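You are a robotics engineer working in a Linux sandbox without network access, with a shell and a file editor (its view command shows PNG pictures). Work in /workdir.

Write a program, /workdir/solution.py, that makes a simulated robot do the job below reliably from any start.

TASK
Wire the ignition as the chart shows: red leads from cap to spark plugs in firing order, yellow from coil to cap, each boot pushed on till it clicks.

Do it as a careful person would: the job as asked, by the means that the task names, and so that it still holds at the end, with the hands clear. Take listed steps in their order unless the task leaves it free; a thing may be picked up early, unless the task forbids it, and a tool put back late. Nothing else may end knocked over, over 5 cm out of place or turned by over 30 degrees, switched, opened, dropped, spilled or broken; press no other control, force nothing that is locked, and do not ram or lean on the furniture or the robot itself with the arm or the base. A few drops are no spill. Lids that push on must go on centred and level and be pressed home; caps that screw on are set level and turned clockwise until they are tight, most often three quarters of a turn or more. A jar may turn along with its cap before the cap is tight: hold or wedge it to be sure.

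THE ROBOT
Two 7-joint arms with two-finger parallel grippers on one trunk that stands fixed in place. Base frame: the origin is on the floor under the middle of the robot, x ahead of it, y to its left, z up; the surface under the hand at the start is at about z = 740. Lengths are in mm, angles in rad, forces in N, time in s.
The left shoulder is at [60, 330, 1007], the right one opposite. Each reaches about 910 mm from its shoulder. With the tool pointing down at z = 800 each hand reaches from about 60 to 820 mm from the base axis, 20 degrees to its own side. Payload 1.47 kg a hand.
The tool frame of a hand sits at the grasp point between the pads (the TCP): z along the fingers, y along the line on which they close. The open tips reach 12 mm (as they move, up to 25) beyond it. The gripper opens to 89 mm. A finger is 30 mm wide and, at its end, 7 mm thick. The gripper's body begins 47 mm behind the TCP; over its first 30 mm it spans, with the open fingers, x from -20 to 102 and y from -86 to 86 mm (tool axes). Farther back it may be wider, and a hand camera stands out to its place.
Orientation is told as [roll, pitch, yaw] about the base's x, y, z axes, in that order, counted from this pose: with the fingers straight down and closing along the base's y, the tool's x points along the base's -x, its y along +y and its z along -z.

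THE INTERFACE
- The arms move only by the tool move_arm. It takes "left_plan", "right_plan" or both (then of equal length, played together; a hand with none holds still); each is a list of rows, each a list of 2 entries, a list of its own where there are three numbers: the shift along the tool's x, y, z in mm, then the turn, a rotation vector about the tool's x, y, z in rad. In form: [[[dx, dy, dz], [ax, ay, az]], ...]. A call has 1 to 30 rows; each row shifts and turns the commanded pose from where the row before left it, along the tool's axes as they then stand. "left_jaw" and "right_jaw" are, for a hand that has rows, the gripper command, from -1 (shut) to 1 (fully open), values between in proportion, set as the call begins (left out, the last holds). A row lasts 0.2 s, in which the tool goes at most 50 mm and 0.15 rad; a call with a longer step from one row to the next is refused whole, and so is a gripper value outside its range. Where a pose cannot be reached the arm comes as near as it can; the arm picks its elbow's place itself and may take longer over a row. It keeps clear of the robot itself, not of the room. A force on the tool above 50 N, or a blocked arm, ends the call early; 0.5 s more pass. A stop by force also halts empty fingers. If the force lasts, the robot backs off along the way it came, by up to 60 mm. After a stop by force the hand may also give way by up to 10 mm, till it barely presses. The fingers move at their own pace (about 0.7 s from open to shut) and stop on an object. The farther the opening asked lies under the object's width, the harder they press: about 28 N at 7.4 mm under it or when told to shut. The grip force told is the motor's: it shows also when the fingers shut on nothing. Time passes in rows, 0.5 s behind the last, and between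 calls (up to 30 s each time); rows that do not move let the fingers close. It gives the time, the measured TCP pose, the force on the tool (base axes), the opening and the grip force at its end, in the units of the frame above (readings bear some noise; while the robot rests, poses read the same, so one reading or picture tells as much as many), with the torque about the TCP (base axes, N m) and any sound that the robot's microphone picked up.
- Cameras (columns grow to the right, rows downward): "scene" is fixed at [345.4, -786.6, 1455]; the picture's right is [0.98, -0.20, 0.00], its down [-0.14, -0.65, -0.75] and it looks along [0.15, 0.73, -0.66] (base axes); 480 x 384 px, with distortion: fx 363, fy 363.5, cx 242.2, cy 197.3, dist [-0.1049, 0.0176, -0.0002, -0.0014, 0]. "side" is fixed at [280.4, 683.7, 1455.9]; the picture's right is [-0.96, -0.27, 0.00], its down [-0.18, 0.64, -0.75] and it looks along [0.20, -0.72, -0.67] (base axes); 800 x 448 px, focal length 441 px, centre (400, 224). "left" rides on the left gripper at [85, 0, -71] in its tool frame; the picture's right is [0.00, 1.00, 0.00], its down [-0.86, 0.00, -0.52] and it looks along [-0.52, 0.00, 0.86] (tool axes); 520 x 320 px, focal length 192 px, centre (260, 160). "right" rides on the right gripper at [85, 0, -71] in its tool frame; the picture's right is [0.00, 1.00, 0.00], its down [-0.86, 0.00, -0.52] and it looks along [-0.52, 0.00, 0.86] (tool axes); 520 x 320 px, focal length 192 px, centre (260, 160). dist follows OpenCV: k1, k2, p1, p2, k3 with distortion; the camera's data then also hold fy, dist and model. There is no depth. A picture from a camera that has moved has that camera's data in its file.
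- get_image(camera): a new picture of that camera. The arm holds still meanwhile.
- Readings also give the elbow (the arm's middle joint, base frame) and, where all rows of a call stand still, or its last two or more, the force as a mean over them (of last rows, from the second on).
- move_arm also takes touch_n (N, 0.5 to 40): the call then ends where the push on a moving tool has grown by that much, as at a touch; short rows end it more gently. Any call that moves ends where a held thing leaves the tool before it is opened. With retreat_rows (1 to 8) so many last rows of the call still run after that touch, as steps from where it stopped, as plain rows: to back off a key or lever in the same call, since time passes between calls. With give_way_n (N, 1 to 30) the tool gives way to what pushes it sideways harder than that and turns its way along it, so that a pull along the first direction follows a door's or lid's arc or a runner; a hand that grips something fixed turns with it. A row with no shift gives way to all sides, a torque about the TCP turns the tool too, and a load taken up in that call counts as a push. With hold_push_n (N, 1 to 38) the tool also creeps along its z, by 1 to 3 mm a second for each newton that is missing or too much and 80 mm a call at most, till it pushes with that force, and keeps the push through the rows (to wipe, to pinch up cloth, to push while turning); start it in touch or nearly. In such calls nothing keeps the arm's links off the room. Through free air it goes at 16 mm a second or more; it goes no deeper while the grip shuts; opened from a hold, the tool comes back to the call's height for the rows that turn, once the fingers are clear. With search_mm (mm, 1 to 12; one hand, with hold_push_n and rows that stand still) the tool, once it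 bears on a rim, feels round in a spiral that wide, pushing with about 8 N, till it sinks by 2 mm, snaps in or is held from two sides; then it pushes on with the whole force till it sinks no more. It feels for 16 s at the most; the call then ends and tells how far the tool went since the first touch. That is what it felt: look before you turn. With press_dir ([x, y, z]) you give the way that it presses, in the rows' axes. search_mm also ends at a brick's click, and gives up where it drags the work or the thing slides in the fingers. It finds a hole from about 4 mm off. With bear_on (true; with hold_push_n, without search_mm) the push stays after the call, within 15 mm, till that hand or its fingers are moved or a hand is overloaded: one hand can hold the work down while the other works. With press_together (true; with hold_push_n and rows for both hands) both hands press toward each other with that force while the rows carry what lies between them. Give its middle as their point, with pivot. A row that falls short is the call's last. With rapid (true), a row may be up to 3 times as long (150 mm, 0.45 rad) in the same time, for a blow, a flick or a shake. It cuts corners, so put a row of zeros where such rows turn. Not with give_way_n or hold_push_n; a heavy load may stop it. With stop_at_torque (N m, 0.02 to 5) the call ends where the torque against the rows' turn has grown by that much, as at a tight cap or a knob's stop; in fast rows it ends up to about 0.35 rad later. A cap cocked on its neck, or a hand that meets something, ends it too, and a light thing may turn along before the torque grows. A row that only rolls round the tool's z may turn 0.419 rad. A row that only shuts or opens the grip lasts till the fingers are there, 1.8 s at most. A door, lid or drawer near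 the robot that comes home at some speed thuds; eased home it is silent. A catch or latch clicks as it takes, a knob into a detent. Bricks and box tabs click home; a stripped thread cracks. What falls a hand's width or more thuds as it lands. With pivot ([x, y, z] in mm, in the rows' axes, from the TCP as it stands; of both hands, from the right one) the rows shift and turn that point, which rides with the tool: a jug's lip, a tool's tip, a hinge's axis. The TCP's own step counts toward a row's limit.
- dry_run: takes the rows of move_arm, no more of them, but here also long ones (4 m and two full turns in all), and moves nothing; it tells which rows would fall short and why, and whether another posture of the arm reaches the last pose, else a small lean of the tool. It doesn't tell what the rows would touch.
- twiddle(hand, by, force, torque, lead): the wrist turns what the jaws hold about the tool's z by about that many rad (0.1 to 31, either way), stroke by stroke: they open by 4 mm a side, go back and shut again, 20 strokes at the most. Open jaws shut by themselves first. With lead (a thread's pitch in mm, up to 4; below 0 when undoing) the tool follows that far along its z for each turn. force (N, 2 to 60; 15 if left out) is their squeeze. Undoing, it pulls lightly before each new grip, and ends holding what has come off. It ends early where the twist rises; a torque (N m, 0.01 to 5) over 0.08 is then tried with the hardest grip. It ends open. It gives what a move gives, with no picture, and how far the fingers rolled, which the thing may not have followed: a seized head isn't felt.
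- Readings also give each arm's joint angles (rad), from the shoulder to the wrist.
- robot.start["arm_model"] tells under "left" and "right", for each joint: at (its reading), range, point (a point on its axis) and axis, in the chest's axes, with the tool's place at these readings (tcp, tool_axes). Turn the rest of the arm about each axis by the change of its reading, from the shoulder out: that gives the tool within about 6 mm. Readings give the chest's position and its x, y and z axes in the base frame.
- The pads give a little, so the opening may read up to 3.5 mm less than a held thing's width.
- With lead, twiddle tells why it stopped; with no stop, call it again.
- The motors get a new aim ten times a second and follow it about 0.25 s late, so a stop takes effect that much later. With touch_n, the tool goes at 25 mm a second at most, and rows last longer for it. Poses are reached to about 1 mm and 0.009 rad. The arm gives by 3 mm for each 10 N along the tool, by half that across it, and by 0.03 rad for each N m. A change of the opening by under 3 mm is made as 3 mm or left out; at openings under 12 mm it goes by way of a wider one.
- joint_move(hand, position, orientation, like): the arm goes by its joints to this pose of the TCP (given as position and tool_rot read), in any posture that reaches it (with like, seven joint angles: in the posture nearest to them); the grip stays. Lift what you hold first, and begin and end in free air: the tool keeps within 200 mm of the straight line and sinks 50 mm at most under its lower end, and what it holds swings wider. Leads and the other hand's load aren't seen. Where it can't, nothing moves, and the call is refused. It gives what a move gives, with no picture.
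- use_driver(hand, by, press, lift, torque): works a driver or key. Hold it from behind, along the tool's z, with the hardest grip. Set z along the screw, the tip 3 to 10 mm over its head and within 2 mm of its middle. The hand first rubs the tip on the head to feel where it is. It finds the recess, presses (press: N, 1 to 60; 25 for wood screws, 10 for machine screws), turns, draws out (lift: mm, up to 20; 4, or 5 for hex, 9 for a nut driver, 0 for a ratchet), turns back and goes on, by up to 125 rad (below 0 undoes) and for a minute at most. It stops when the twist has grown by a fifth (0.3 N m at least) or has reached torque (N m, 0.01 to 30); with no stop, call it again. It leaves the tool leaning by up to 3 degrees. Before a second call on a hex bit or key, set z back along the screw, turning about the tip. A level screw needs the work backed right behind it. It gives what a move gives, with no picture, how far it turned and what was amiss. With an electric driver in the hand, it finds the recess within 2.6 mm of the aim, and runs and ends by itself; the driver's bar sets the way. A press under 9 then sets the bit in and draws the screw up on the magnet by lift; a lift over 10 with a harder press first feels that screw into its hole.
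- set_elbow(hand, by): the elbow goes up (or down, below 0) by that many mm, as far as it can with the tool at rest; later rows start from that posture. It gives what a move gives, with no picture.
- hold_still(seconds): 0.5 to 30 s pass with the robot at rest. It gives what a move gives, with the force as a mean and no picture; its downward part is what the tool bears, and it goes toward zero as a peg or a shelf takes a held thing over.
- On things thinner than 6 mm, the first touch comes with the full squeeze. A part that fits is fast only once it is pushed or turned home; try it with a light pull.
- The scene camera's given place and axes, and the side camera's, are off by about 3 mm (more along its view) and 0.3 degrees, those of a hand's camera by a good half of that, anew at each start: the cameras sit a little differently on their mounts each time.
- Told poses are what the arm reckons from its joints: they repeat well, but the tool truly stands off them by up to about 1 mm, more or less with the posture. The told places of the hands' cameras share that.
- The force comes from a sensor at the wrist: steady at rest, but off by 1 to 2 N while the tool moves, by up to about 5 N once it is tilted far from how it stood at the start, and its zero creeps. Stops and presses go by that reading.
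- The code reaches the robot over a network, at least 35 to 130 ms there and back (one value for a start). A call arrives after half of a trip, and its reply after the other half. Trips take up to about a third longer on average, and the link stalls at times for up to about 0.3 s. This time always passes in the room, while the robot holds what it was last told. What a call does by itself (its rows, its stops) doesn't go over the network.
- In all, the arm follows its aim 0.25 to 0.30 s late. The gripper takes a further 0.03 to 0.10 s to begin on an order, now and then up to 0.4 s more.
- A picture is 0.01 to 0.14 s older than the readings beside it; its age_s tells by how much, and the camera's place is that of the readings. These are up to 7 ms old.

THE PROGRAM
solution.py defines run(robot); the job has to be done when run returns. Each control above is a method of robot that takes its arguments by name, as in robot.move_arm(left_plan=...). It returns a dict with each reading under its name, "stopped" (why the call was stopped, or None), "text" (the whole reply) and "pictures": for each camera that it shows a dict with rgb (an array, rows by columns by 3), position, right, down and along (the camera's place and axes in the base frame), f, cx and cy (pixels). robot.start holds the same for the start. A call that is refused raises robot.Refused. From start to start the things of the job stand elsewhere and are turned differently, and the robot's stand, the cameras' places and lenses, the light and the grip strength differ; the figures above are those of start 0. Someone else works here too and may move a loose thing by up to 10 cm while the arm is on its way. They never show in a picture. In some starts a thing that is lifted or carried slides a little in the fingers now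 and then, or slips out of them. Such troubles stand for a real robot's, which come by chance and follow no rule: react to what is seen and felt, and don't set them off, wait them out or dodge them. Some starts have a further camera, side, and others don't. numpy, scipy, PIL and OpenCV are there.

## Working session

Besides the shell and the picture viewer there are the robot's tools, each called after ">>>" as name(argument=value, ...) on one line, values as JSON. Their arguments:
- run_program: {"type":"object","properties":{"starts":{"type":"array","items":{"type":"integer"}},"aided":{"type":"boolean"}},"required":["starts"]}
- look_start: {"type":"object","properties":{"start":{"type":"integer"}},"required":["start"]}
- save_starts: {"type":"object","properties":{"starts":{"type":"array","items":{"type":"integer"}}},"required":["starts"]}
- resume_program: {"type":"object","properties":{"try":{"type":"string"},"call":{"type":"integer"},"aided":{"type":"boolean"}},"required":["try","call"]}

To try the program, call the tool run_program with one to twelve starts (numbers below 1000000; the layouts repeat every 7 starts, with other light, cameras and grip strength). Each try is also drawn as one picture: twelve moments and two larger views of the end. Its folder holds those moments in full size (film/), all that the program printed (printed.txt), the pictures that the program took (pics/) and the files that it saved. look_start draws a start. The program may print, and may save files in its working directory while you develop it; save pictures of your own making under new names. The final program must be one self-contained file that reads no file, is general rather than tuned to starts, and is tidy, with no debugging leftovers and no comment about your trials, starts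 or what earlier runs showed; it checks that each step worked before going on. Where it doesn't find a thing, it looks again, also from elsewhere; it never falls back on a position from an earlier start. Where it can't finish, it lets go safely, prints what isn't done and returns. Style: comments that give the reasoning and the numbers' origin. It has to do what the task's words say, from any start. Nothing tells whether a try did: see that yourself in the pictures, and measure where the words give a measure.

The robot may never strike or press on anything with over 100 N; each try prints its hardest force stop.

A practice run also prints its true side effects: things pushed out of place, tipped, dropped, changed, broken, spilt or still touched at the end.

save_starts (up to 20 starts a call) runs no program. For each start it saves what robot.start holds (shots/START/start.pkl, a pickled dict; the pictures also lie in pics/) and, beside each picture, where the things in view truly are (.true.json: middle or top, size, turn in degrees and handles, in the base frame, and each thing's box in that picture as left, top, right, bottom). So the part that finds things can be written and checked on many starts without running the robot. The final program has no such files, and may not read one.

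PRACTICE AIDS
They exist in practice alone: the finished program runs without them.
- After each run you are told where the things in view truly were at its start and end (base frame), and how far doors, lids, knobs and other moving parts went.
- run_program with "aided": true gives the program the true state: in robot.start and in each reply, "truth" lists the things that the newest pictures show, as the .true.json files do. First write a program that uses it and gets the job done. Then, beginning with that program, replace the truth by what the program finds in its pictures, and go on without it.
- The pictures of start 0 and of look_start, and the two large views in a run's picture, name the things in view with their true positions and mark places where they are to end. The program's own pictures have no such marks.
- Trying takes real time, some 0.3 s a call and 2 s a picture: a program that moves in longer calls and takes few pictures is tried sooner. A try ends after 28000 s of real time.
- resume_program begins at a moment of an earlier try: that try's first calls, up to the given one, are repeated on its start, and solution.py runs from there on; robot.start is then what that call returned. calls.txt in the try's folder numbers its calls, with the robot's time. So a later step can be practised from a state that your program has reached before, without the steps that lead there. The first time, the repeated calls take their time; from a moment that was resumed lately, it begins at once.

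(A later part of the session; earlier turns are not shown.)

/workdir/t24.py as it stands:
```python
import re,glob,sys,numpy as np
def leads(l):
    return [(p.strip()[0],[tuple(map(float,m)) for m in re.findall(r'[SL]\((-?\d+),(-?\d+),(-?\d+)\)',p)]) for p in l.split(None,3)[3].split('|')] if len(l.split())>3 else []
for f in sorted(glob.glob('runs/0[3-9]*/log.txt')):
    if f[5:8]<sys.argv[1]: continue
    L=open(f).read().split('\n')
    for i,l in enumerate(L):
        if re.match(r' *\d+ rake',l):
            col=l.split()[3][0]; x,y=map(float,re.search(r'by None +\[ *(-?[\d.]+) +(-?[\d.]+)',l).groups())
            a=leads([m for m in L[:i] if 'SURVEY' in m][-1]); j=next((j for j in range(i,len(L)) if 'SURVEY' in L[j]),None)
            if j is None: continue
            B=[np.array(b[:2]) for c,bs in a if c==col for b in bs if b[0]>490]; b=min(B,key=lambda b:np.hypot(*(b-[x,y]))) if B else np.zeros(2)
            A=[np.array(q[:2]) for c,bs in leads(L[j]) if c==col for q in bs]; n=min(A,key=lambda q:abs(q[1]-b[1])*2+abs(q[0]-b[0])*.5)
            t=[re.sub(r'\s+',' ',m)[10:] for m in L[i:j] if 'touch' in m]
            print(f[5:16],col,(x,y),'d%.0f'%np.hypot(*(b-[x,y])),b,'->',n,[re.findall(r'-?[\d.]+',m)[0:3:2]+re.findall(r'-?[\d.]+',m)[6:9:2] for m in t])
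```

>>> run_program(starts=[66,3,10,17,24,31], aided=true)

```text
start 66: the program ran to its end; ended at 54 s after 29 calls; force stops 0; side effects: none; picture: runs/053_start66/film.png
truly, at the start (base frame, mm): red plug lead middle [319.0, 9.0, 745.0]; short boot middle [317.0, 269.0, 750.0], turned -180.0 degrees; long boot middle [321.0, -260.0, 749.0], turned 1.0 degrees; red plug lead middle [375.0, -91.0, 745.0]; short boot middle [384.0, 169.0, 750.0], turned 178.0 degrees; long boot middle [367.0, -360.0, 749.0], turned -2.0 degrees; red plug lead middle [562.0, -98.0, 745.0]; short boot middle [571.0, 162.0, 750.0], turned 178.0 degrees; long boot middle [552.0, -367.0, 749.0], turned -4.0 degrees; red plug lead middle [461.0, -13.0, 745.0]; short boot middle [463.0, 247.0, 750.0], turned 180.0 degrees; long boot middle [461.0, -282.0, 749.0], turned 0.0 degrees; yellow coil lead middle [529.0, -76.0, 745.0]; short boot middle [516.0, 109.0, 750.0], turned 7.0 degrees; short boot middle [537.0, -261.0, 750.0], turned 5.0 degrees
truly, at the end (base frame, mm): red plug lead middle [319.0, 9.0, 745.0]; short boot middle [317.0, 269.0, 750.0], turned -180.0 degrees; long boot middle [321.0, -260.0, 749.0], turned 1.0 degrees; red plug lead middle [375.0, -91.0, 745.0]; short boot middle [384.0, 169.0, 750.0], turned 178.0 degrees; long boot middle [367.0, -360.0, 749.0], turned -2.0 degrees; red plug lead middle [562.0, -98.0, 745.0]; short boot middle [571.0, 162.0, 750.0], turned 178.0 degrees; long boot middle [552.0, -367.0, 749.0], turned -4.0 degrees; red plug lead middle [461.0, -13.0, 745.0]; short boot middle [463.0, 247.0, 750.0], turned 180.0 degrees; long boot middle [461.0, -282.0, 749.0], turned 0.0 degrees; yellow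 coil lead middle [496.0, -73.0, 746.0]; short boot middle [480.0, 111.0, 751.0], turned -107.0 degrees; short boot middle [508.0, -258.0, 751.0], turned -66.0 degrees

start 3: the program ran to its end; ended at 56 s after 29 calls; force stops 0; side effects: none; picture: runs/053_start3/film.png
truly, at the start (base frame, mm): red plug lead middle [319.0, 9.0, 745.0]; short boot middle [317.0, 269.0, 750.0], turned -180.0 degrees; long boot middle [321.0, -260.0, 749.0], turned 1.0 degrees; red plug lead middle [375.0, -91.0, 745.0]; short boot middle [384.0, 169.0, 750.0], turned 178.0 degrees; long boot middle [367.0, -360.0, 749.0], turned -2.0 degrees; red plug lead middle [562.0, -98.0, 745.0]; short boot middle [571.0, 162.0, 750.0], turned 178.0 degrees; long boot middle [552.0, -367.0, 749.0], turned -4.0 degrees; red plug lead middle [461.0, -13.0, 745.0]; short boot middle [463.0, 247.0, 750.0], turned 180.0 degrees; long boot middle [461.0, -282.0, 749.0], turned 0.0 degrees; yellow coil lead middle [529.0, -76.0, 745.0]; short boot middle [516.0, 109.0, 750.0], turned 7.0 degrees; short boot middle [537.0, -261.0, 750.0], turned 5.0 degrees
truly, at the end (base frame, mm): red plug lead middle [319.0, 9.0, 745.0]; short boot middle [317.0, 269.0, 750.0], turned -180.0 degrees; long boot middle [321.0, -260.0, 749.0], turned 1.0 degrees; red plug lead middle [375.0, -91.0, 745.0]; short boot middle [384.0, 169.0, 750.0], turned 178.0 degrees; long boot middle [367.0, -360.0, 749.0], turned -2.0 degrees; red plug lead middle [562.0, -98.0, 745.0]; short boot middle [571.0, 162.0, 750.0], turned 178.0 degrees; long boot middle [552.0, -367.0, 749.0], turned -4.0 degrees; red plug lead middle [461.0, -13.0, 745.0]; short boot middle [463.0, 247.0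, 750.0], turned 180.0 degrees; long boot middle [461.0, -282.0, 749.0], turned 0.0 degrees; yellow coil lead middle [496.0, -73.0, 746.0]; short boot middle [483.0, 111.0, 751.0], turned -120.0 degrees; short boot middle [509.0, -258.0, 751.0], turned -54.0 degrees

start 10: the program ran to its end; ended at 50 s after 29 calls; force stops 0; side effects: none; picture: runs/053_start10/film.png
truly, at the start (base frame, mm): red plug lead middle [319.0, 9.0, 745.0]; short boot middle [317.0, 269.0, 750.0], turned -180.0 degrees; long boot middle [321.0, -260.0, 749.0], turned 1.0 degrees; red plug lead middle [375.0, -91.0, 745.0]; short boot middle [384.0, 169.0, 750.0], turned 178.0 degrees; long boot middle [367.0, -360.0, 749.0], turned -2.0 degrees; red plug lead middle [562.0, -98.0, 745.0]; short boot middle [571.0, 162.0, 750.0], turned 178.0 degrees; long boot middle [552.0, -367.0, 749.0], turned -4.0 degrees; red plug lead middle [461.0, -13.0, 745.0]; short boot middle [463.0, 247.0, 750.0], turned 180.0 degrees; long boot middle [461.0, -282.0, 749.0], turned 0.0 degrees; yellow coil lead middle [529.0, -76.0, 745.0]; short boot middle [516.0, 109.0, 750.0], turned 7.0 degrees; short boot middle [537.0, -261.0, 750.0], turned 5.0 degrees
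truly, at the end (base frame, mm): red plug lead middle [319.0, 9.0, 745.0]; short boot middle [317.0, 269.0, 750.0], turned -180.0 degrees; long boot middle [321.0, -260.0, 749.0], turned 1.0 degrees; red plug lead middle [375.0, -91.0, 745.0]; short boot middle [384.0, 169.0, 750.0], turned 178.0 degrees; long boot middle [367.0, -360.0, 749.0], turned -2.0 degrees; red plug lead middle [562.0, -98.0, 745.0]; short boot middle [571.0, 162.0, 750.0], turned 178.0 degrees; long boot middle [552.0, -367.0, 749.0], turned -4.0 degrees; red plug lead middle [461.0, -13.0, 745.0]; short boot middle [463.0, 247.0, 750.0], turned 180.0 degrees; long boot middle [461.0, -282.0, 749.0], turned 0.0 degrees; yellow coil lead middle [495.0, -73.0, 746.0]; short boot middle [482.0, 111.0, 751.0], turned -115.0 degrees; short boot middle [508.0, -258.0, 751.0], turned -59.0 degrees

start 17: the program ran to its end; ended at 53 s after 29 calls; force stops 0; side effects: none; picture: runs/053_start17/film.png
truly, at the start (base frame, mm): red plug lead middle [319.0, 9.0, 745.0]; short boot middle [317.0, 269.0, 750.0], turned -180.0 degrees; long boot middle [321.0, -260.0, 749.0], turned 1.0 degrees; red plug lead middle [375.0, -91.0, 745.0]; short boot middle [384.0, 169.0, 750.0], turned 178.0 degrees; long boot middle [367.0, -360.0, 749.0], turned -2.0 degrees; red plug lead middle [562.0, -98.0, 745.0]; short boot middle [571.0, 162.0, 750.0], turned 178.0 degrees; long boot middle [552.0, -367.0, 749.0], turned -4.0 degrees; red plug lead middle [461.0, -13.0, 745.0]; short boot middle [463.0, 247.0, 750.0], turned 180.0 degrees; long boot middle [461.0, -282.0, 749.0], turned 0.0 degrees; yellow coil lead middle [529.0, -76.0, 745.0]; short boot middle [516.0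, 109.0, 750.0], turned 7.0 degrees; short boot middle [537.0, -261.0, 750.0], turned 5.0 degrees
truly, at the end (base frame, mm): red plug lead middle [319.0, 9.0, 745.0]; short boot middle [317.0, 269.0, 750.0], turned -180.0 degrees; long boot middle [321.0, -260.0, 749.0], turned 1.0 degrees; red plug lead middle [375.0, -91.0, 745.0]; short boot middle [384.0, 169.0, 750.0], turned 178.0 degrees; long boot middle [367.0, -360.0, 749.0], turned -2.0 degrees; red plug lead middle [562.0, -98.0, 745.0]; short boot middle [571.0, 162.0, 750.0], turned 178.0 degrees; long boot middle [552.0, -367.0, 749.0], turned -4.0 degrees; red plug lead middle [461.0, -13.0, 745.0]; short boot middle [463.0, 247.0, 750.0], turned 180.0 degrees; long boot middle [461.0, -282.0, 749.0], turned 0.0 degrees; yellow coil lead middle [498.0, -74.0, 746.0]; short boot middle [480.0, 110.0, 751.0], turned -13.0 degrees; short boot middle [513.0, -258.0, 751.0], turned -159.0 degrees

start 24: the program ran to its end; ended at 53 s after 29 calls; force stops 0; side effects: none; picture: runs/053_start24/film.png
truly, at the start (base frame, mm): red plug lead middle [319.0, 9.0, 745.0]; short boot middle [317.0, 269.0, 750.0], turned -180.0 degrees; long boot middle [321.0, -260.0, 749.0], turned 0.0 degrees; red plug lead middle [375.0, -92.0, 745.0]; short boot middle [384.0, 168.0, 750.0], turned 178.0 degrees; long boot middle [367.0, -360.0, 749.0], turned -2.0 degrees; red plug lead middle [562.0, -98.0, 745.0]; short boot middle [571.0, 162.0, 750.0], turned 178.0 degrees; long boot middle [552.0, -367.0, 749.0], turned -4.0 degrees; red plug lead middle [461.0, -13.0, 745.0]; short boot middle [463.0, 247.0, 750.0], turned 180.0 degrees; long boot middle [461.0, -282.0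, 749.0], turned 0.0 degrees; yellow coil lead middle [529.0, -76.0, 745.0]; short boot middle [516.0, 109.0, 750.0], turned 7.0 degrees; short boot middle [537.0, -261.0, 750.0], turned 4.0 degrees
truly, at the end (base frame, mm): red plug lead middle [319.0, 9.0, 745.0]; short boot middle [317.0, 269.0, 750.0], turned -180.0 degrees; long boot middle [321.0, -260.0, 749.0], turned 0.0 degrees; red plug lead middle [375.0, -92.0, 745.0]; short boot middle [384.0, 168.0, 750.0], turned 178.0 degrees; long boot middle [367.0, -360.0, 749.0], turned -2.0 degrees; red plug lead middle [562.0, -98.0, 745.0]; short boot middle [571.0, 162.0, 750.0], turned 178.0 degrees; long boot middle [552.0, -367.0, 749.0], turned -4.0 degrees; red plug lead middle [461.0, -13.0, 745.0]; short boot middle [463.0, 247.0, 750.0], turned 180.0 degrees; long boot middle [461.0, -282.0, 749.0], turned 0.0 degrees; yellow coil lead middle [497.0, -75.0, 746.0]; short boot middle [483.0, 110.0, 751.0], turned -85.0 degrees; short boot middle [510.0, -259.0, 751.0], turned -87.0 degrees

start 31: the program ran to its end; ended at 661 s after 379 calls; force stops 0; side effects: none; picture: runs/053_start31/film.png
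truly, at the start (base frame, mm): red plug lead middle [319.0, 9.0, 745.0]; short boot middle [317.0, 269.0, 750.0], turned -180.0 degrees; long boot middle [321.0, -260.0, 749.0], turned 1.0 degrees; red plug lead middle [375.0, -91.0, 745.0]; short boot middle [384.0, 169.0, 750.0], turned 178.0 degrees; long boot middle [367.0, -360.0, 749.0], turned -2.0 degrees; red plug lead middle [562.0, -98.0, 745.0]; short boot middle [571.0, 162.0, 750.0], turned 178.0 degrees; long boot middle [552.0, -367.0, 749.0], turned -4.0 degrees; red plug lead middle [461.0, -13.0, 745.0]; short boot middle [463.0, 247.0, 750.0], turned 180.0 degrees; long boot middle [461.0, -282.0, 749.0], turned 0.0 degrees; yellow coil lead middle [529.0, -76.0, 745.0]; short boot middle [516.0, 109.0, 750.0], turned 7.0 degrees; short boot middle [537.0, -261.0, 750.0], turned 5.0 degrees
truly, at the end (base frame, mm): red plug lead middle [433.0, -16.0, 795.0]; short boot middle [570.0, 41.0, 858.0], turned -79.0 degrees; long boot middle [558.0, -90.0, 802.0], turned -90.0 degrees; red plug lead middle [436.0, -93.0, 783.0]; short boot middle [570.0, -11.0, 837.0], turned 60.0 degrees; long boot middle [558.0, -202.0, 801.0], turned -98.0 degrees; red plug lead middle [443.0, -122.0, 768.0]; short boot middle [570.0, 11.0, 789.0], turned 89.0 degrees; long boot middle [559.0, -258.0, 802.0], turned 94.0 degrees; red plug lead middle [437.0, -34.0, 773.0]; short boot middle [570.0, 60.0, 809.0], turned -69.0 degrees; long boot middle [560.0, -146.0, 802.0], turned -92.0 degrees; yellow coil lead middle [465.0, 89.0, 806.0]; short boot middle [563.0, 155.0, 801.0], turned -80.0 degrees; short boot middle [558.0, 25.0, 824.0], turned -93.0 degrees
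Trying again: stopped in row 3 (right hand): the held thing left the tool; the commanded pose is now the measured one
```

```bash
cd /workdir && python3 t24.py 053 | sed "s/'//g" | cut -c1-150
```

```text
053_start10 y (531.0, 69.0) d41 [516. 107.] -> [481. 109.] []
053_start17 y (532.0, 71.0) d41 [516. 109.] -> [479. 112.] []
053_start24 y (533.0, 73.0) d40 [517. 110.] -> [482. 112.] []
053_start3/ y (534.0, 72.0) d41 [517. 109.] -> [484. 113.] []
053_start66 y (534.0, 73.0) d41 [517. 110.] -> [481. 113.] []
```

```bash
cd /workdir; ls; wc -l src/*.py; cat mk.sh
```

```text
__pycache__
bed.py
dev.py
ed.py
exp1.py
exp10.py
exp11.py
exp12.py
exp13.py
exp14.py
exp15.py
exp16.py
exp17.py
exp18.py
exp2.py
exp20.py
exp21.py
exp22.py
exp23.py
exp24.py
exp25.py
exp26.py
exp27.py
exp28.py
exp29.py
exp3.py
exp4.py
exp5.py
exp6.py
exp7.py
exp8.py
exp9.py
geo.py
kin.py
lg.sh
lib0.py
lib1.py
log.txt
mk.sh
mont.py
off.py
old
pics
rs.sh
runs
shots
solution.py
src
start0
state.txt
sv.py
t1.py
t10.py
t11.py
t12.py
t13.py
t14.py
t15.py
t16.py
t17.py
t18.py
t19.py
t2.py
t20.py
t21.py
t22.py
t23.py
t24.py
t3.py
t4.py
t5.py
t6.py
t7.py
t8.py
t9.py
tri.py
v
  132 src/a_base.py
  174 src/b_panel.py
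  271 src/c_leads.py
  237 src/d_hands.py
  393 src/e_plan.py
  425 src/f_job.py
  101 src/z_dev.py
 1733 total
#!/bin/sh
cd /workdir; if [ "$1" = final ]; then cat src/[a-y]_*.py > solution.py; else cat src/[a-z]_*.py > solution.py; fi; python3 -m py_compile solution.py && wc -l solution.py
```

```bash
cd /workdir; mkdir -p old/v9; cp src/*.py old/v9; ./mk.sh final; cp solution.py old/v9/solution_final.py; cat src/a_base.py src/b_panel.py
```

```text
1632 solution.py
"""Wires the ignition trainer: four red leads from cap to plugs, then the yellow one from coil to cap.

The chart reads "Firing order 1-3-4-2. Clockwise from the white mark. Long boots go on the plugs."
The hand cameras find the trainer and trace the leads on the table. Leads that lie crossed or under
the terminals are first laid out side by side. Then one boot at a time is gripped from above and
behind and pushed on until it clicks. Each deed is followed by a fresh look at the whole table, so
a lead that has slipped or was moved is simply found again.

Lengths are in mm, forces in N and angles in degrees, in the base frame.
"""
import itertools
from collections import Counter
from contextlib import suppress
from dataclasses import dataclass, replace
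from functools import cached_property

import cv2
import numpy as np
from scipy.optimize import minimize
from scipy.spatial import cKDTree
from scipy.spatial.transform import Rotation

FIRING_ORDER = (1, 3, 4, 2)
TABLE_Z = 740.0                                 # from the robot's description; grips feel for it
UP = np.array([0.0, 0.0, 1.0])

# Sizes of the leads, measured on the parts. A boot is a tube with a 9 mm cone toward its cable.
BOOT_LENGTH = {'short': 44.0, 'long': 62.0}
BOOT_RADIUS = {'short': 9.5, 'long': 8.7}
BOOT_DEPTH = {'short': 20.0, 'long': 39.0}      # how far a seated boot covers its terminal
CONE = 9.0
CABLE_RADIUS = 3.5
CABLE_LENGTH = {'red': 481.0, 'yellow': 331.0}  # what shows between the two boots


class Trouble(Exception):
    """A step that could not be done; the message says which."""


def unit(v):
    v = np.asarray(v, float)
    return v / np.maximum(np.linalg.norm(v, axis=-1, keepdims=True), 1e-9)


def heading(yaw):
    """Level unit vector(s) at this yaw."""
    a = np.radians(yaw)
    return np.stack([np.cos(a), np.sin(a), np.zeros_like(a)], -1)


def yaw_of(v):
    return np.degrees(np.arctan2(v[..., 1], v[..., 0]))


def wrap(angle):
    return (angle + 180.0) % 360.0 - 180.0


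def grid(*axes):
    """All combinations of the axes' values, one to a row."""
    return np.stack(np.meshgrid(*axes, indexing='ij'), -1).reshape(-1, len(axes))


def blur(image, sigma):
    return cv2.GaussianBlur(image, (0, 0), sigma)


def lookup(image, u, v, outside=0.0):
    """Bilinear values of an image at any array of pixel places."""
    count = u.size
    places = np.zeros((2, -(-count // 1024) * 1024), np.float32)    # remap takes no very long rows
    places[0, :count], places[1, :count] = u.ravel(), v.ravel()
    values = cv2.remap(image, places[0].reshape(-1, 1024), places[1].reshape(-1, 1024),
                       cv2.INTER_LINEAR, borderValue=(outside,) * 4)
    return values.reshape((-1,) + image.shape[2:])[:count].reshape(u.shape + image.shape[2:])


# ---------------------------------------------------------------------------------- pictures

class View:
    """A hand camera's picture, with colours taken relative to the table's own."""

    FINGER_ROW = 176        # the finger tips reach up to this row of the picture

    def __init__(self, picture, side_shift=0.0):
        self.axes = np.array([picture['right'], picture['down'], picture['along']], float)
        self.position = np.array(picture['position'], float) + side_shift * self.axes[0]
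        self.f = picture['f']
        self.centre = np.array([picture['cx'], picture['cy']]) - 0.5
        rgb = np.asarray(picture['rgb'], np.float32)
        self.width = rgb.shape[1]
        spots = grid(np.arange(310, 600, 8.0), np.arange(-500, 500, 8.0), [TABLE_Z])
        spots = spots[self.sees(spots)]
        table = self.at(rgb, spots) if len(spots) > 50 else rgb[:self.FINGER_ROW].reshape(-1, 3)
        self.rgb = rgb / np.maximum(np.median(table, axis=0), 1).astype(np.float32)

    def project(self, points):
        local = (points - self.position) @ self.axes.T
        pixel = self.f * local[..., :2] / np.maximum(local[..., 2:], 1.0) + self.centre
        return pixel[..., 0], pixel[..., 1]

    def ray(self, u, v):
        return unit(np.append((np.array([u, v]) - self.centre) / self.f, 1.0) @ self.axes)

    def at(self, image, points, outside=0.0):
        return lookup(image, *self.project(points), outside)

    def sees(self, points):
        """Which points lie in the picture and not behind its fingers."""
        return self.shows(*self.project(points))

    def shows(self, u, v):
        # The half-shut fingers fill a wedge that is 96 pixels wide at their tips.
        beside = (np.abs(u - self.centre[0]) > 48 + v - self.FINGER_ROW) & (v < 270)
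        return (u > 1) & (u < self.width - 2) & (v > 1) & ((v < self.FINGER_ROW) | beside)


def camera_side_shift(pictures):
    """How far a hand camera sits to the right of its told place, from where the fingers mirror.

    Of pictures from different poses the brightest value of each pixel is kept, which wipes out
    dark things behind the fingers. The rows used show the pads, about 108 mm from the lens.
    """
    red = np.max([np.asarray(p['rgb'], np.float32)[180:215, :, 0] for p in pictures], axis=0)
    edges = np.abs(cv2.Sobel(blur(red, 1.0), cv2.CV_32F, 1, 0))
    rows, offsets = np.meshgrid(np.arange(edges.shape[0]), np.arange(10, 60, 0.5))
    middle = pictures[0]['cx'] - 0.5
    shifts = np.arange(-12, 12, 0.1)
    match = [np.sum(lookup(edges, middle + s - offsets, rows) * lookup(edges, middle + s + offsets, rows))
             for s in shifts]
    return -shifts[np.argmax(match)] * 108.0 / pictures[0]['f']


# ---------------------------------------------------------------------------------- the panel

@dataclass(eq=False)
class Socket:
    name: str
    tip: np.ndarray         # the terminal's free end
    boot: str               # the kind of boot that belongs on it
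    colour: str
    hand: str               # the hand that does this best
    roll: float = 0.0       # how far to the right of straight above that hand has to come in
    stand_off: float = 70.0     # how far before the tip the boot comes down
    filled: bool = False
    mate: 'Socket' = None   # where the lead's other end belongs

    def rear(self, panel):
        """Where the cable leaves a boot that is seated here."""
        return self.tip + (BOOT_DEPTH[self.boot] - BOOT_LENGTH[self.boot]) * panel.axes[0]


class Panel:
    """The trainer's place. Its own frame has the origin on the table under the tip of the cap's
    middle tower, x along the terminals into the panel, and y to the left. The sizes were measured
    on the trainer; its place, its turn and the turn of the cap come from the pictures."""

    CAP_HEIGHT, TOWER_CIRCLE, TOWER_X, CAP_FACE_X = 84.0, 38.0, 12.0, 37.5
    MIDDLE = np.array([0.0, 0.0, CAP_HEIGHT])
    COIL = np.array([6.0, 130.0, 63.0])
    PLUGS = np.array([[-9.0, -115.0 - 56.0 * k, 62.3] for k in range(4)])   # numbered from the cap
    BRASS = np.array([2.6, 0.0, 0.8])       # where a brass terminal shows brightest, from its end

    # Boxes (low corner, high corner) round all that is fixed: board, head, plugs, cap, coil.
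    SOLIDS = np.array([
        [(88, -336, 0), (105, 188, 150)],
        [(48, -314, 40), (88, -84, 90)],
        *[[tip - (0, 6, 6), tip + (57, 6, 6)] for tip in PLUGS],
        [(36, -56, 30), (88, 56, 140)],
        [(11, -42, 43), (36, 42, 127)],
        [(-1, -7, 78), (36, 7, 92)],
        [(36, 104, 39), (88, 156, 91)],
        [(7, 123, 58), (36, 137, 72)],
    ], float)

    def __init__(self, x, y, yaw, z=TABLE_Z, mark=0.0):
        self.origin = np.array([x, y, z], float)
        self.yaw, self.mark = yaw, mark
        self.axes = np.array([heading(yaw), heading(yaw + 90.0), UP])

    def world(self, local):
        return self.origin + np.asarray(local, float) @ self.axes

    def local(self, points):
        return (points - self.origin) @ self.axes.T

    def towers(self):
        """The outer towers' tips in the panel's frame, clockwise from the marked one."""
        a = np.radians(self.mark - 90.0 * np.arange(4))
        return np.stack([np.full(4, self.TOWER_X), self.TOWER_CIRCLE * np.sin(a),
                         self.CAP_HEIGHT + self.TOWER_CIRCLE * np.cos(a)], -1)

    def sockets(self):
        """The ten sockets in the order of work: the red leads one by one, then the yellow from the coil.

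        The hand comes from above, so the outer towers are filled from the bottom up. To the middle one
        it then passes between the top two, close to the cap, where their cables still run straight."""
        pairs = [[Socket(f'cap tower for plug {number}', self.world(tower), 'short', 'red', 'left'),
                  Socket(f'plug {number}', self.world(self.PLUGS[number - 1]), 'long', 'red', 'right')]
                 for number, tower in zip(FIRING_ORDER, self.towers())]
        pairs.sort(key=lambda pair: pair[0].tip[2])
        # The fingers clear the middle tower when it stands 47 degrees off their way to the lowest one.
        _, left, up = self.MIDDLE - self.local(pairs[0][0].tip)
        slant = np.degrees(np.arctan2(left, up))
        pairs[0][0].roll = np.copysign(47, slant) - slant
        passage = 55 - (self.mark + 10) % 90    # halfway between two towers, and rather on the right
        pairs.append([Socket('coil', self.world(self.COIL), 'short', 'yellow', 'left', stand_off=30.0),
                      Socket("cap's middle tower", self.world(self.MIDDLE), 'short', 'yellow', 'right', passage, 10.0)])
        for first, second in pairs:
            first.mate, second.mate = second, first
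        return sum(pairs, [])

    def solids(self, sockets):
        """The fixed boxes and those of the seated boots, in the panel's frame."""
        boxes = list(self.SOLIDS)
        for socket in sockets:
            if socket.filled:
                rear, r = self.local(socket.rear(self)), BOOT_RADIUS[socket.boot]
                boxes.append([rear - [0, r, r], rear + [BOOT_LENGTH[socket.boot], r, r]])
        return np.array(boxes)

    def plug_score(self, view):
        """How well the plugs' white insulators (10 wide, from 11.5 behind the tip) stand out where they should."""
        axis = self.PLUGS[:, None] + np.outer([15, 21, 27, 33], [1, 0, 0])

        def white(points):
            return view.at(view.white, self.world(points))

        off = view.panel_pixel * 1.2 + 1.0      # probes lie this far to each side of an edge
        sides = sum(white(axis + [0, s * (5 - off), 0]) - white(axis + [0, s * (5 + off), 0]) for s in (1, -1))
        ends = white(self.PLUGS + [11.5 + off, 0, 0]) - white(self.PLUGS + [11.5 - off, 0, 0])
        return float(np.sum((sides.mean(1) / 2 + ends / 2) * view.sees(self.world(self.PLUGS))))

    def body_score(self, view):
        """How well the dark cap (108 wide) and coil (50 wide) stand out along their flanks."""
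        flanks = np.array([[x, y + side * half, z] for y, z, half in ((0, self.CAP_HEIGHT, 54), (*self.COIL[1:], 25))
                           for x in (48, 60) for side in (1, -1)], float)
        out = np.outer([4, -4] * 4, [0, 1, 0])
        outside, inside = view.at(view.white, self.world([flanks + out, flanks - out]))
        return float(np.mean(outside - inside))

    def brass_score(self, view, tips):
        spots = self.world(np.asarray(tips) + self.BRASS)
        return float(np.sum(view.at(view.brass, spots) * view.sees(spots)))

    def score(self, view, with_towers=False):
        tips = [self.MIDDLE, self.COIL] + list(self.towers() if with_towers else [])
        return self.plug_score(view) + 4 * self.body_score(view) + self.brass_score(view, tips)


def add_panel_maps(view):
    """Maps of what marks the panel: white porcelain, and brass spots about 6 mm wide."""
    red, green, blue = cv2.split(view.rgb)
    view.white = blur(np.minimum(red, blue), 0.7)
    yellow = green - blue + 0.3 * green
    view.panel_pixel = (view.position[2] - TABLE_Z - Panel.CAP_HEIGHT) / view.f     # mm
    size = 2.5 / view.panel_pixel
    view.brass = 4.0 * (blur(yellow, 0.7 * size) - blur(yellow, 1.8 * size))


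def spot_panel(views):
    """A first guess of the panel from afar, or None. The cap is the largest dark red thing."""
    for view in views:
        add_panel_maps(view)
    guesses = []
    for view in views:
        red, green, _ = cv2.split(blur(view.rgb, 1.0))
        capish = blur(((red > 1.35 * green) & (red < 1.0)).astype(np.float32), 10.0)
        ray = view.ray(*cv2.minMaxLoc(capish)[3])
        cap = view.position + ray * (TABLE_Z + Panel.CAP_HEIGHT - view.position[2]) / ray[2]
        guesses += [Panel(*(cap + dx * heading(yaw) + dy * heading(yaw + 90))[:2], yaw)
                    for yaw, dx, dy in grid(np.arange(-30, 31, 2), np.arange(-60, -35, 6), np.arange(-24, 25, 4))]
    scores = [sum(panel.score(view) for view in views) for panel in guesses]
    # Each plug and brass tip in its place adds about a half to a view's score.
    return guesses[np.argmax(scores)] if max(scores) > 2.0 * len(views) else None


def fit_panel(guess, views):
    """The panel that best explains close pictures of it, or None if it does not show in them."""
    for view in views:
        add_panel_maps(view)

    def cost(p, with_towers=False):
        return -sum(Panel(*p).score(view, with_towers) for view in views)

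    def descend(p, with_towers):
        simplex = np.vstack([p, p + np.diag([2, 2, 1, 2, 4][:len(p)])])
        return minimize(cost, p, (with_towers,), 'Nelder-Mead', options={'initial_simplex': simplex, 'xatol': 0.03})

    starts = grid(guess.origin[0] + np.arange(-12, 13, 4), guess.origin[1] + np.arange(-6, 7, 3),
                  guess.yaw + np.arange(-4.5, 5, 1.5), [TABLE_Z])
    place = min((descend(p, False) for p in sorted(starts, key=cost)[:4]), key=lambda fit: fit.fun).x
    # The towers repeat every quarter turn; which one bears the mark is settled afterwards.
    turned = min((np.append(place, turn) for turn in range(0, 90, 3)), key=lambda p: cost(p, True))
    descent = descend(turned, True).x
    panel = Panel(*descent)

    # The mark is a white ring of 11 mm radius on the cap's face, round the foot of one tower.
    a = np.radians(np.arange(0, 360, 10))
    ring = np.stack([np.full(len(a), Panel.CAP_FACE_X - Panel.TOWER_X), 11 * np.sin(a), 11 * np.cos(a)], -1)
    rings = panel.world(panel.towers()[:, None] + ring)
    whiteness = sum(np.median(view.at(view.white, rings), axis=1) for view in views)
    panel.mark -= 90.0 * np.argmax(whiteness)
    clear_mark = whiteness.max() > 1.4 * np.sort(whiteness)[-2]
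    return panel if clear_mark and -cost(descent, True) > 4.0 * len(views) else None
```

```bash
cd /workdir; cat src/c_leads.py
```

```text
# ---------------------------------------------------------------------------------- the leads

@dataclass(eq=False)
class Boot:
    kind: str
    middle: np.ndarray      # of its axis
    yaw: float              # the way its mouth points
    fit: float              # how well its outline shows, about 0.5 when it lies in the open
    cable: dict             # how much of each colour comes out of its cone, 0 to 1

    @property
    def mouth(self):
        return self.middle + heading(self.yaw) * BOOT_LENGTH[self.kind] / 2

    @property
    def rear(self):
        return 2 * self.middle - self.mouth

    def covers(self, points, margin=2.0):
        offset = points - self.middle
        return ((abs(offset @ heading(self.yaw)) < BOOT_LENGTH[self.kind] / 2 + margin)
                & (abs(offset @ heading(self.yaw + 90)) < BOOT_RADIUS[self.kind] + margin))


@dataclass(eq=False)
class Lead:
    colour: str
    boots: list             # two, or one where the other is hidden or seated
    path: np.ndarray        # points along the cable, from the first boot on
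    cost: float             # how poorly the pictures bear it out
    anchor: Socket = None   # where its other boot is seated

    def ends_near(self, boot):
        return any(np.linalg.norm(boot.middle - own.middle) < 20 for own in self.boots)

    @cached_property
    def rubber(self):
        """Points that cover its boots to within 3 mm of their outline."""
        marks = grid(np.linspace(-0.42, 0.45, 9), [-6.0, 0.0, 6.0])
        return np.vstack([boot.middle + marks[:, :1] * BOOT_LENGTH[boot.kind] * heading(boot.yaw)
                          + marks[:, 1:] * heading(boot.yaw + 90) for boot in self.boots])


def find_table(views):
    """The table's front, right and left edge: where its colour ends, going out from the middle."""
    xs, ys = np.arange(200, 540, 2.0), np.arange(-800, 800, 2.0)
    points = grid(xs, ys, [TABLE_Z]).reshape(len(xs), len(ys), 3)
    plain = np.zeros(points.shape[:2], bool)
    for view in views:
        red, green, blue = np.moveaxis(view.at(view.rgb, points), -1, 0)
        tint = np.maximum(abs(red - green), abs(blue - green))
        plain |= view.sees(points) & (green > 0.6) & (tint < 0.15 * green)

    def reach(share, start, way):
        while 0 <= start + 8 * way < len(share) and share[start + way:start + 8 * way:way].max() > 0.3:
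            start += way
        return start

    front = reach(plain[:, abs(ys) < 500].mean(1), len(xs) - 1, -1)
    across = plain[front:].mean(0)
    # The sides have a wooden trim, which is kept out.
    return xs[front], ys[reach(across, len(ys) // 2, -1)] + 24, ys[reach(across, len(ys) // 2, 1)] - 24


class Scene:
    """What one or two pictures show of the table, with the panel and its seated boots masked out."""

    STEP = 8.0              # of a cable's trace

    def __init__(self, views, panel, sockets, table):
        self.views, self.table = views, table
        self.far = panel.world([Panel.SOLIDS[0, 0, 0], 0, 0])[0] + 120.0
        corners = np.array(list(itertools.product((0, 1), repeat=3)))
        for view in views:
            red, green, blue = cv2.split(blur(view.rgb, 0.5))
            rows, columns = np.indices(red.shape)
            seen = view.shows(columns, rows).astype(np.float32)
            for low, high in panel.solids(sockets):
                points = panel.world(low + corners * (high - low))
                if np.all((points - view.position) @ view.axes[2] > 10):
                    outline = cv2.convexHull(np.stack(view.project(points), -1).astype(np.float32))
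                    cv2.fillConvexPoly(seen, np.round(outline).astype(np.int32), 0.0)
            # Colour ratios hold in shadow too. They are 0.5 on a cable; blur thins them to 0.26.
            reddish = (red - green - 0.35 * np.maximum(green - blue, 0)) / (red + green + 0.1)
            yellowish = (green - blue) / (green + blue + 0.1)
            view.maps = cv2.merge([np.clip(reddish / 0.26, 0, 1), np.clip(yellowish / 0.26, 0, 1),
                                   np.minimum(red, 0.9), seen])

    def on_table(self, points):
        front, right, left = self.table
        return (points[..., 0] > front - 2) & (points[..., 1] > right) & (points[..., 1] < left)

    def sample(self, points, nearest=False):
        """How red, yellow and dark the points are (0 to 1), and whether any picture shows them.
        For raised things the nearest picture alone is better: it shows them least displaced."""
        values = np.array([view.at(view.maps, points) for view in self.views])
        weights = (values[..., 3] > 0.99) & self.on_table(points)
        if nearest:
            ranges = np.where(weights, [np.linalg.norm(points - view.position, axis=-1) for view in self.views], np.inf)
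            weights &= ranges == ranges.min(0)
        seen = weights.any(0)
        mean = (values * weights[..., None]).sum(0) / np.maximum(weights.sum(0), 1)[..., None]
        # Rubber has 0.3 of the table's brightness, the deepest shadow under the panel 0.55.
        dark = np.clip((0.68 - mean[..., 2]) / 0.3, 0, 1) * seen
        return {'red': mean[..., 0], 'yellow': mean[..., 1], 'dark': dark, 'seen': seen}

    def shows_empty(self, socket, panel):
        """Whether the pictures show no cable where it would leave a boot on this socket, even a slanting one."""
        stubs = socket.rear(panel) + grid([-5, 0, 5], [-2, -4, -6]) @ panel.axes[[1, 0]]
        channel = int(socket.colour == 'yellow')
        shown = [view.at(view.maps, stubs)[:, channel].reshape(3, 3).mean(1).max()
                 for view in self.views if view.sees(stubs).all()]
        return max(shown, default=1.0) < 0.5

    def outline_fit(self, kind, middles, yaws):
        """For many poses of a boot: the mean step in brightness across its outline."""
        half, r = BOOT_LENGTH[kind] / 2, BOOT_RADIUS[kind]
        flank = np.linspace(CONE + 1 - half, half - 3, 6)
        # Along, across, how high the edge stands out (either way, on top only), normal (2), weight.
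        marks = np.array([(s, side * r, 0, 0, 0, side, 0.5 / 12) for s in flank for side in (1, -1)]
                         + [(half, t * r, r * np.sqrt(1 - t * t), 0, 1, 0, 0.25 / 3) for t in (-0.6, 0, 0.6)]
                         + [(CONE / 2 - half, side * 7, -2, 0, -0.5, side * 0.87, 0.06) for side in (1, -1)]
                         + [(-half, 0, 0, CABLE_RADIUS, -1, 0, 0.13)])
        axis = heading(yaws)[:, None]
        total, count = 0.0, 0.0
        for view in self.views:
            sight = (middles - view.position)[:, None]
            off = 1.3 * np.linalg.norm(sight, axis=-1, keepdims=True) / view.f + 0.5
            slant = np.tan(np.arcsin(0.99 * np.sum(axis * unit(sight), -1, keepdims=True)))
            across = unit(np.cross(sight, axis))
            along = marks[:, :1] + marks[:, 2:3] * abs(slant) + marks[:, 3:4] * slant
            edge = middles[:, None] + along * axis + marks[:, 1:2] * across
            normal = marks[:, 4:5] * axis + marks[:, 5:6] * across
            inner, outer = view.at(view.maps, edge - off * normal), view.at(view.maps, edge + off * normal)
            step = outer[..., 2] - inner[..., 2] - np.maximum(inner[..., 2] - 0.55, 0)
            # Near things count for more; a hidden part of the outline counts as a faint one.
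            weight = (np.minimum(inner[..., 3], outer[..., 3]) > 0.99) / off[..., 0] ** 2
            total, count = total + weight * step, count + weight
        return ((total + 1e-4 * 0.15) / (count + 1e-4)) @ marks[:, 6]

    def fit_boot(self, kind, middle, yaw, reach=14.0):
        """The boot that fits best near this pose, by searches on ever finer grids."""
        middle = np.array([middle[0], middle[1], TABLE_Z + BOOT_RADIUS[kind]])
        for along, across, turn in ((reach, 6.0, 12.0), (3.0, 2.0, 4.5), (1.0, 0.7, 1.5)):
            steps = grid(np.linspace(-along, along, 11), np.linspace(-across, across, 5), np.linspace(-turn, turn, 5))
            middles = middle + steps[:, :1] * heading(yaw) + steps[:, 1:2] * heading(yaw + 90)
            fits = self.outline_fit(kind, middles, yaw + steps[:, 2])
            best = np.argmax(fits)
            middle, yaw = middles[best], wrap(yaw + steps[best, 2])
        behind = BOOT_LENGTH[kind] / 2 + np.array([[6], [10], [14]])
        stub = middle - heading(yaw + np.array([-5.0, 0, 5]))[:, None] * behind
        shown = self.sample(stub - 2 * UP)
        cable = {colour: float(np.where(shown['seen'], shown[colour], 0.3).mean(1).max()) for colour in CABLE_LENGTH}
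        return Boot(kind, middle, float(yaw), float(fits[best]), cable)

    def boot_candidates(self):
        """For each dark patch of a boot's size, its fits as either kind and either way round."""
        xs, ys = np.arange(self.table[0] - 10, self.far, 2.0), np.arange(self.table[1], self.table[2], 2.0)
        dark = self.sample(grid(xs, ys, [TABLE_Z + 9.0]))['dark'].reshape(len(xs), len(ys)).astype(np.float32)
        offsets = grid(np.arange(-26, 27, 2.0), np.arange(-26, 27, 2.0), [0.0]).reshape(27, 27, 3)
        yaws, responses = np.arange(0, 180, 10.0), []
        for yaw in yaws:
            along, across = abs(offsets @ heading(yaw)), abs(offsets @ heading(yaw + 90))
            core, flanks = (along < 18) & (across < 7), (along < 18) & (across > 11) & (across < 17)
            bar = core / core.sum() - 0.6 * flanks / flanks.sum()
            responses.append(cv2.filter2D(dark, -1, bar.astype(np.float32)))
        strength = np.max(responses, axis=0)
        found = []
        while strength.max() > 0.3 and len(found) < 20:
            i, j = np.unravel_index(np.argmax(strength), strength.shape)
            yaw = yaws[np.argmax([response[i, j] for response in responses])]
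            fits = [self.fit_boot(kind, (xs[i], ys[j]), yaw + turn) for kind in BOOT_LENGTH for turn in (0, 180)]
            best = max(fits, key=lambda boot: boot.fit)
            cv2.circle(strength, (int(j), int(i)), 4, 0.0, -1)
            ends = [(int((p[1] - ys[0]) / 2), int((p[0] - xs[0]) / 2)) for p in (best.rear, best.mouth)]
            cv2.line(strength, *ends, 0.0, 11)
            found.append(sorted(fits, key=lambda boot: -boot.fit))
        distinct = []
        for fits in sorted(found, key=lambda fits: -fits[0].fit):
            if fits[0].fit > 0.2 and not any(other[0].covers(fits[0].middle) for other in distinct):
                distinct.append(fits)
        return distinct

    def trace(self, boot, colour):
        """Beam search along the cable. Gives, step by step, the places, yaws, costs and parents."""
        turns = np.array([-24.0, -14, -7, -2.5, 0, 2.5, 7, 14, 24])
        other = 'yellow' if colour == 'red' else 'red'
        start = grid([-2.0, 0, 2], [-10.0, 0, 10])
        place = boot.rear + start[:, :1] * heading(boot.yaw + 90)
        place[:, 2] = TABLE_Z + 5.0
        beams = [(place, boot.yaw + 180 + start[:, 1], np.zeros(len(start)), None)]
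        for _ in range(int(CABLE_LENGTH[colour] / self.STEP) + 6):
            place, yaw, cost, _ = beams[-1]
            parent = np.repeat(np.arange(len(yaw)), len(turns))
            turn = np.tile(turns, len(yaw))
            yaw = yaw[parent] + turn
            place = place[parent] + self.STEP * heading(yaw)
            shown = self.sample(place)
            # Where something may lie over the cable, its absence costs less.
            covered = np.where(shown['seen'], np.maximum(shown[other], shown['dark']), 1.0)
            cost = cost[parent] + (1 - shown[colour]) * (1.5 - 1.15 * covered) + (turn / 22.0) ** 2
            order = np.argsort(cost)
            cells = np.round(np.column_stack([place[order, :2] / 2.5, yaw[order] / 7.0])).astype(np.int64)
            _, first = np.unique(cells @ [1 << 40, 1 << 20, 1], return_index=True)
            keep = order[np.sort(first)[:300]]
            beams.append((place[keep], yaw[keep], cost[keep], parent[keep]))
        return beams

    @staticmethod
    def path_of(beams, step, index):
        path = []
        for place, _, _, parent in beams[step::-1]:
            path.append(place[index])
            index = None if parent is None else parent[index]
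        return np.array(path[::-1])

    def join(self, beams, boot, colour):
        """The cost and path of the best trace that runs into this boot's cone at the cable's length."""
        best = (np.inf, 0, 0)
        for step in range(len(beams) - 14, len(beams)):
            place, yaw, cost, _ = beams[step]
            left = boot.rear - place
            along, across = left @ heading(boot.yaw), left @ heading(boot.yaw + 90)
            length = step * self.STEP + along
            total = (cost + (across / 4) ** 2 + (wrap(yaw - boot.yaw) / 25) ** 2 + (along / 10) ** 2
                     + ((length - CABLE_LENGTH[colour]) / 12) ** 2)
            best = min(best, (total.min(), step, np.argmin(total)))
        return best[0], self.path_of(beams, *best[1:])

    def find_leads(self, loose, former=()):
        """Pairs the boots into at most loose[colour] whole leads; other boots come with a tail only,
        and once for each kind that they may be.

        Crossings are settled by the cable's stiffness and known length, and by the pairs that the
        former survey found."""
        patches = self.boot_candidates()
        ends = []                                           # (patch, boot, colour, doubt, beams)
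        for k, fits in enumerate(patches):
            for boot, colour in itertools.product(fits, CABLE_LENGTH):
                doubt = 30 * (fits[0].fit - boot.fit) + 30 * max(0.35 - boot.fit, 0) + 4 * (1 - boot.cable[colour])
                if boot.cable[colour] > 0.25 and doubt < 8 and (colour == 'red' or boot.kind == 'short'):
                    ends.append((k, boot, colour, doubt, self.trace(boot, colour)))

        pairs = []
        for (k, a, colour, doubt_a, beams), (n, b, colour_b, doubt_b, _) in itertools.permutations(ends, 2):
            if k != n and colour == colour_b and (colour == 'yellow' or a.kind != b.kind):
                cost, path = self.join(beams, b, colour)
                known = any(len(lead.boots) == 2 and lead.ends_near(a) and lead.ends_near(b) for lead in former)
                cost += doubt_a + doubt_b - 8 * known
                if cost < 35:
                    pairs.append(({k, n}, Lead(colour, [a, b], path, cost)))
        pairs = sorted(pairs, key=lambda pair: pair[1].cost)[:40]

        def best_set(first, used, counts):
            best = (0.0, [])
            for i, (pair, lead) in enumerate(pairs[first:], first):
                if counts[lead.colour] > 0 and not pair & used:
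                    cost, rest = best_set(i + 1, used | pair, {**counts, lead.colour: counts[lead.colour] - 1})
                    best = min(best, (cost + lead.cost - 35, [i] + rest))
            return best

        chosen = best_set(0, set(), loose)[1]
        leads, used = [pairs[i][1] for i in chosen], set().union(*(pairs[i][0] for i in chosen))
        for k, boot, colour, doubt, beams in sorted(ends, key=lambda end: end[3]):
            step = int(CABLE_LENGTH[colour] / self.STEP)
            if not used & {k, (k, boot.kind)} and doubt < 4 and boot.cable[colour] > 0.5:
                used.add((k, boot.kind))
                leads.append(Lead(colour, [boot], self.path_of(beams, step, 0), doubt + beams[step][2][0]))
        return leads
```

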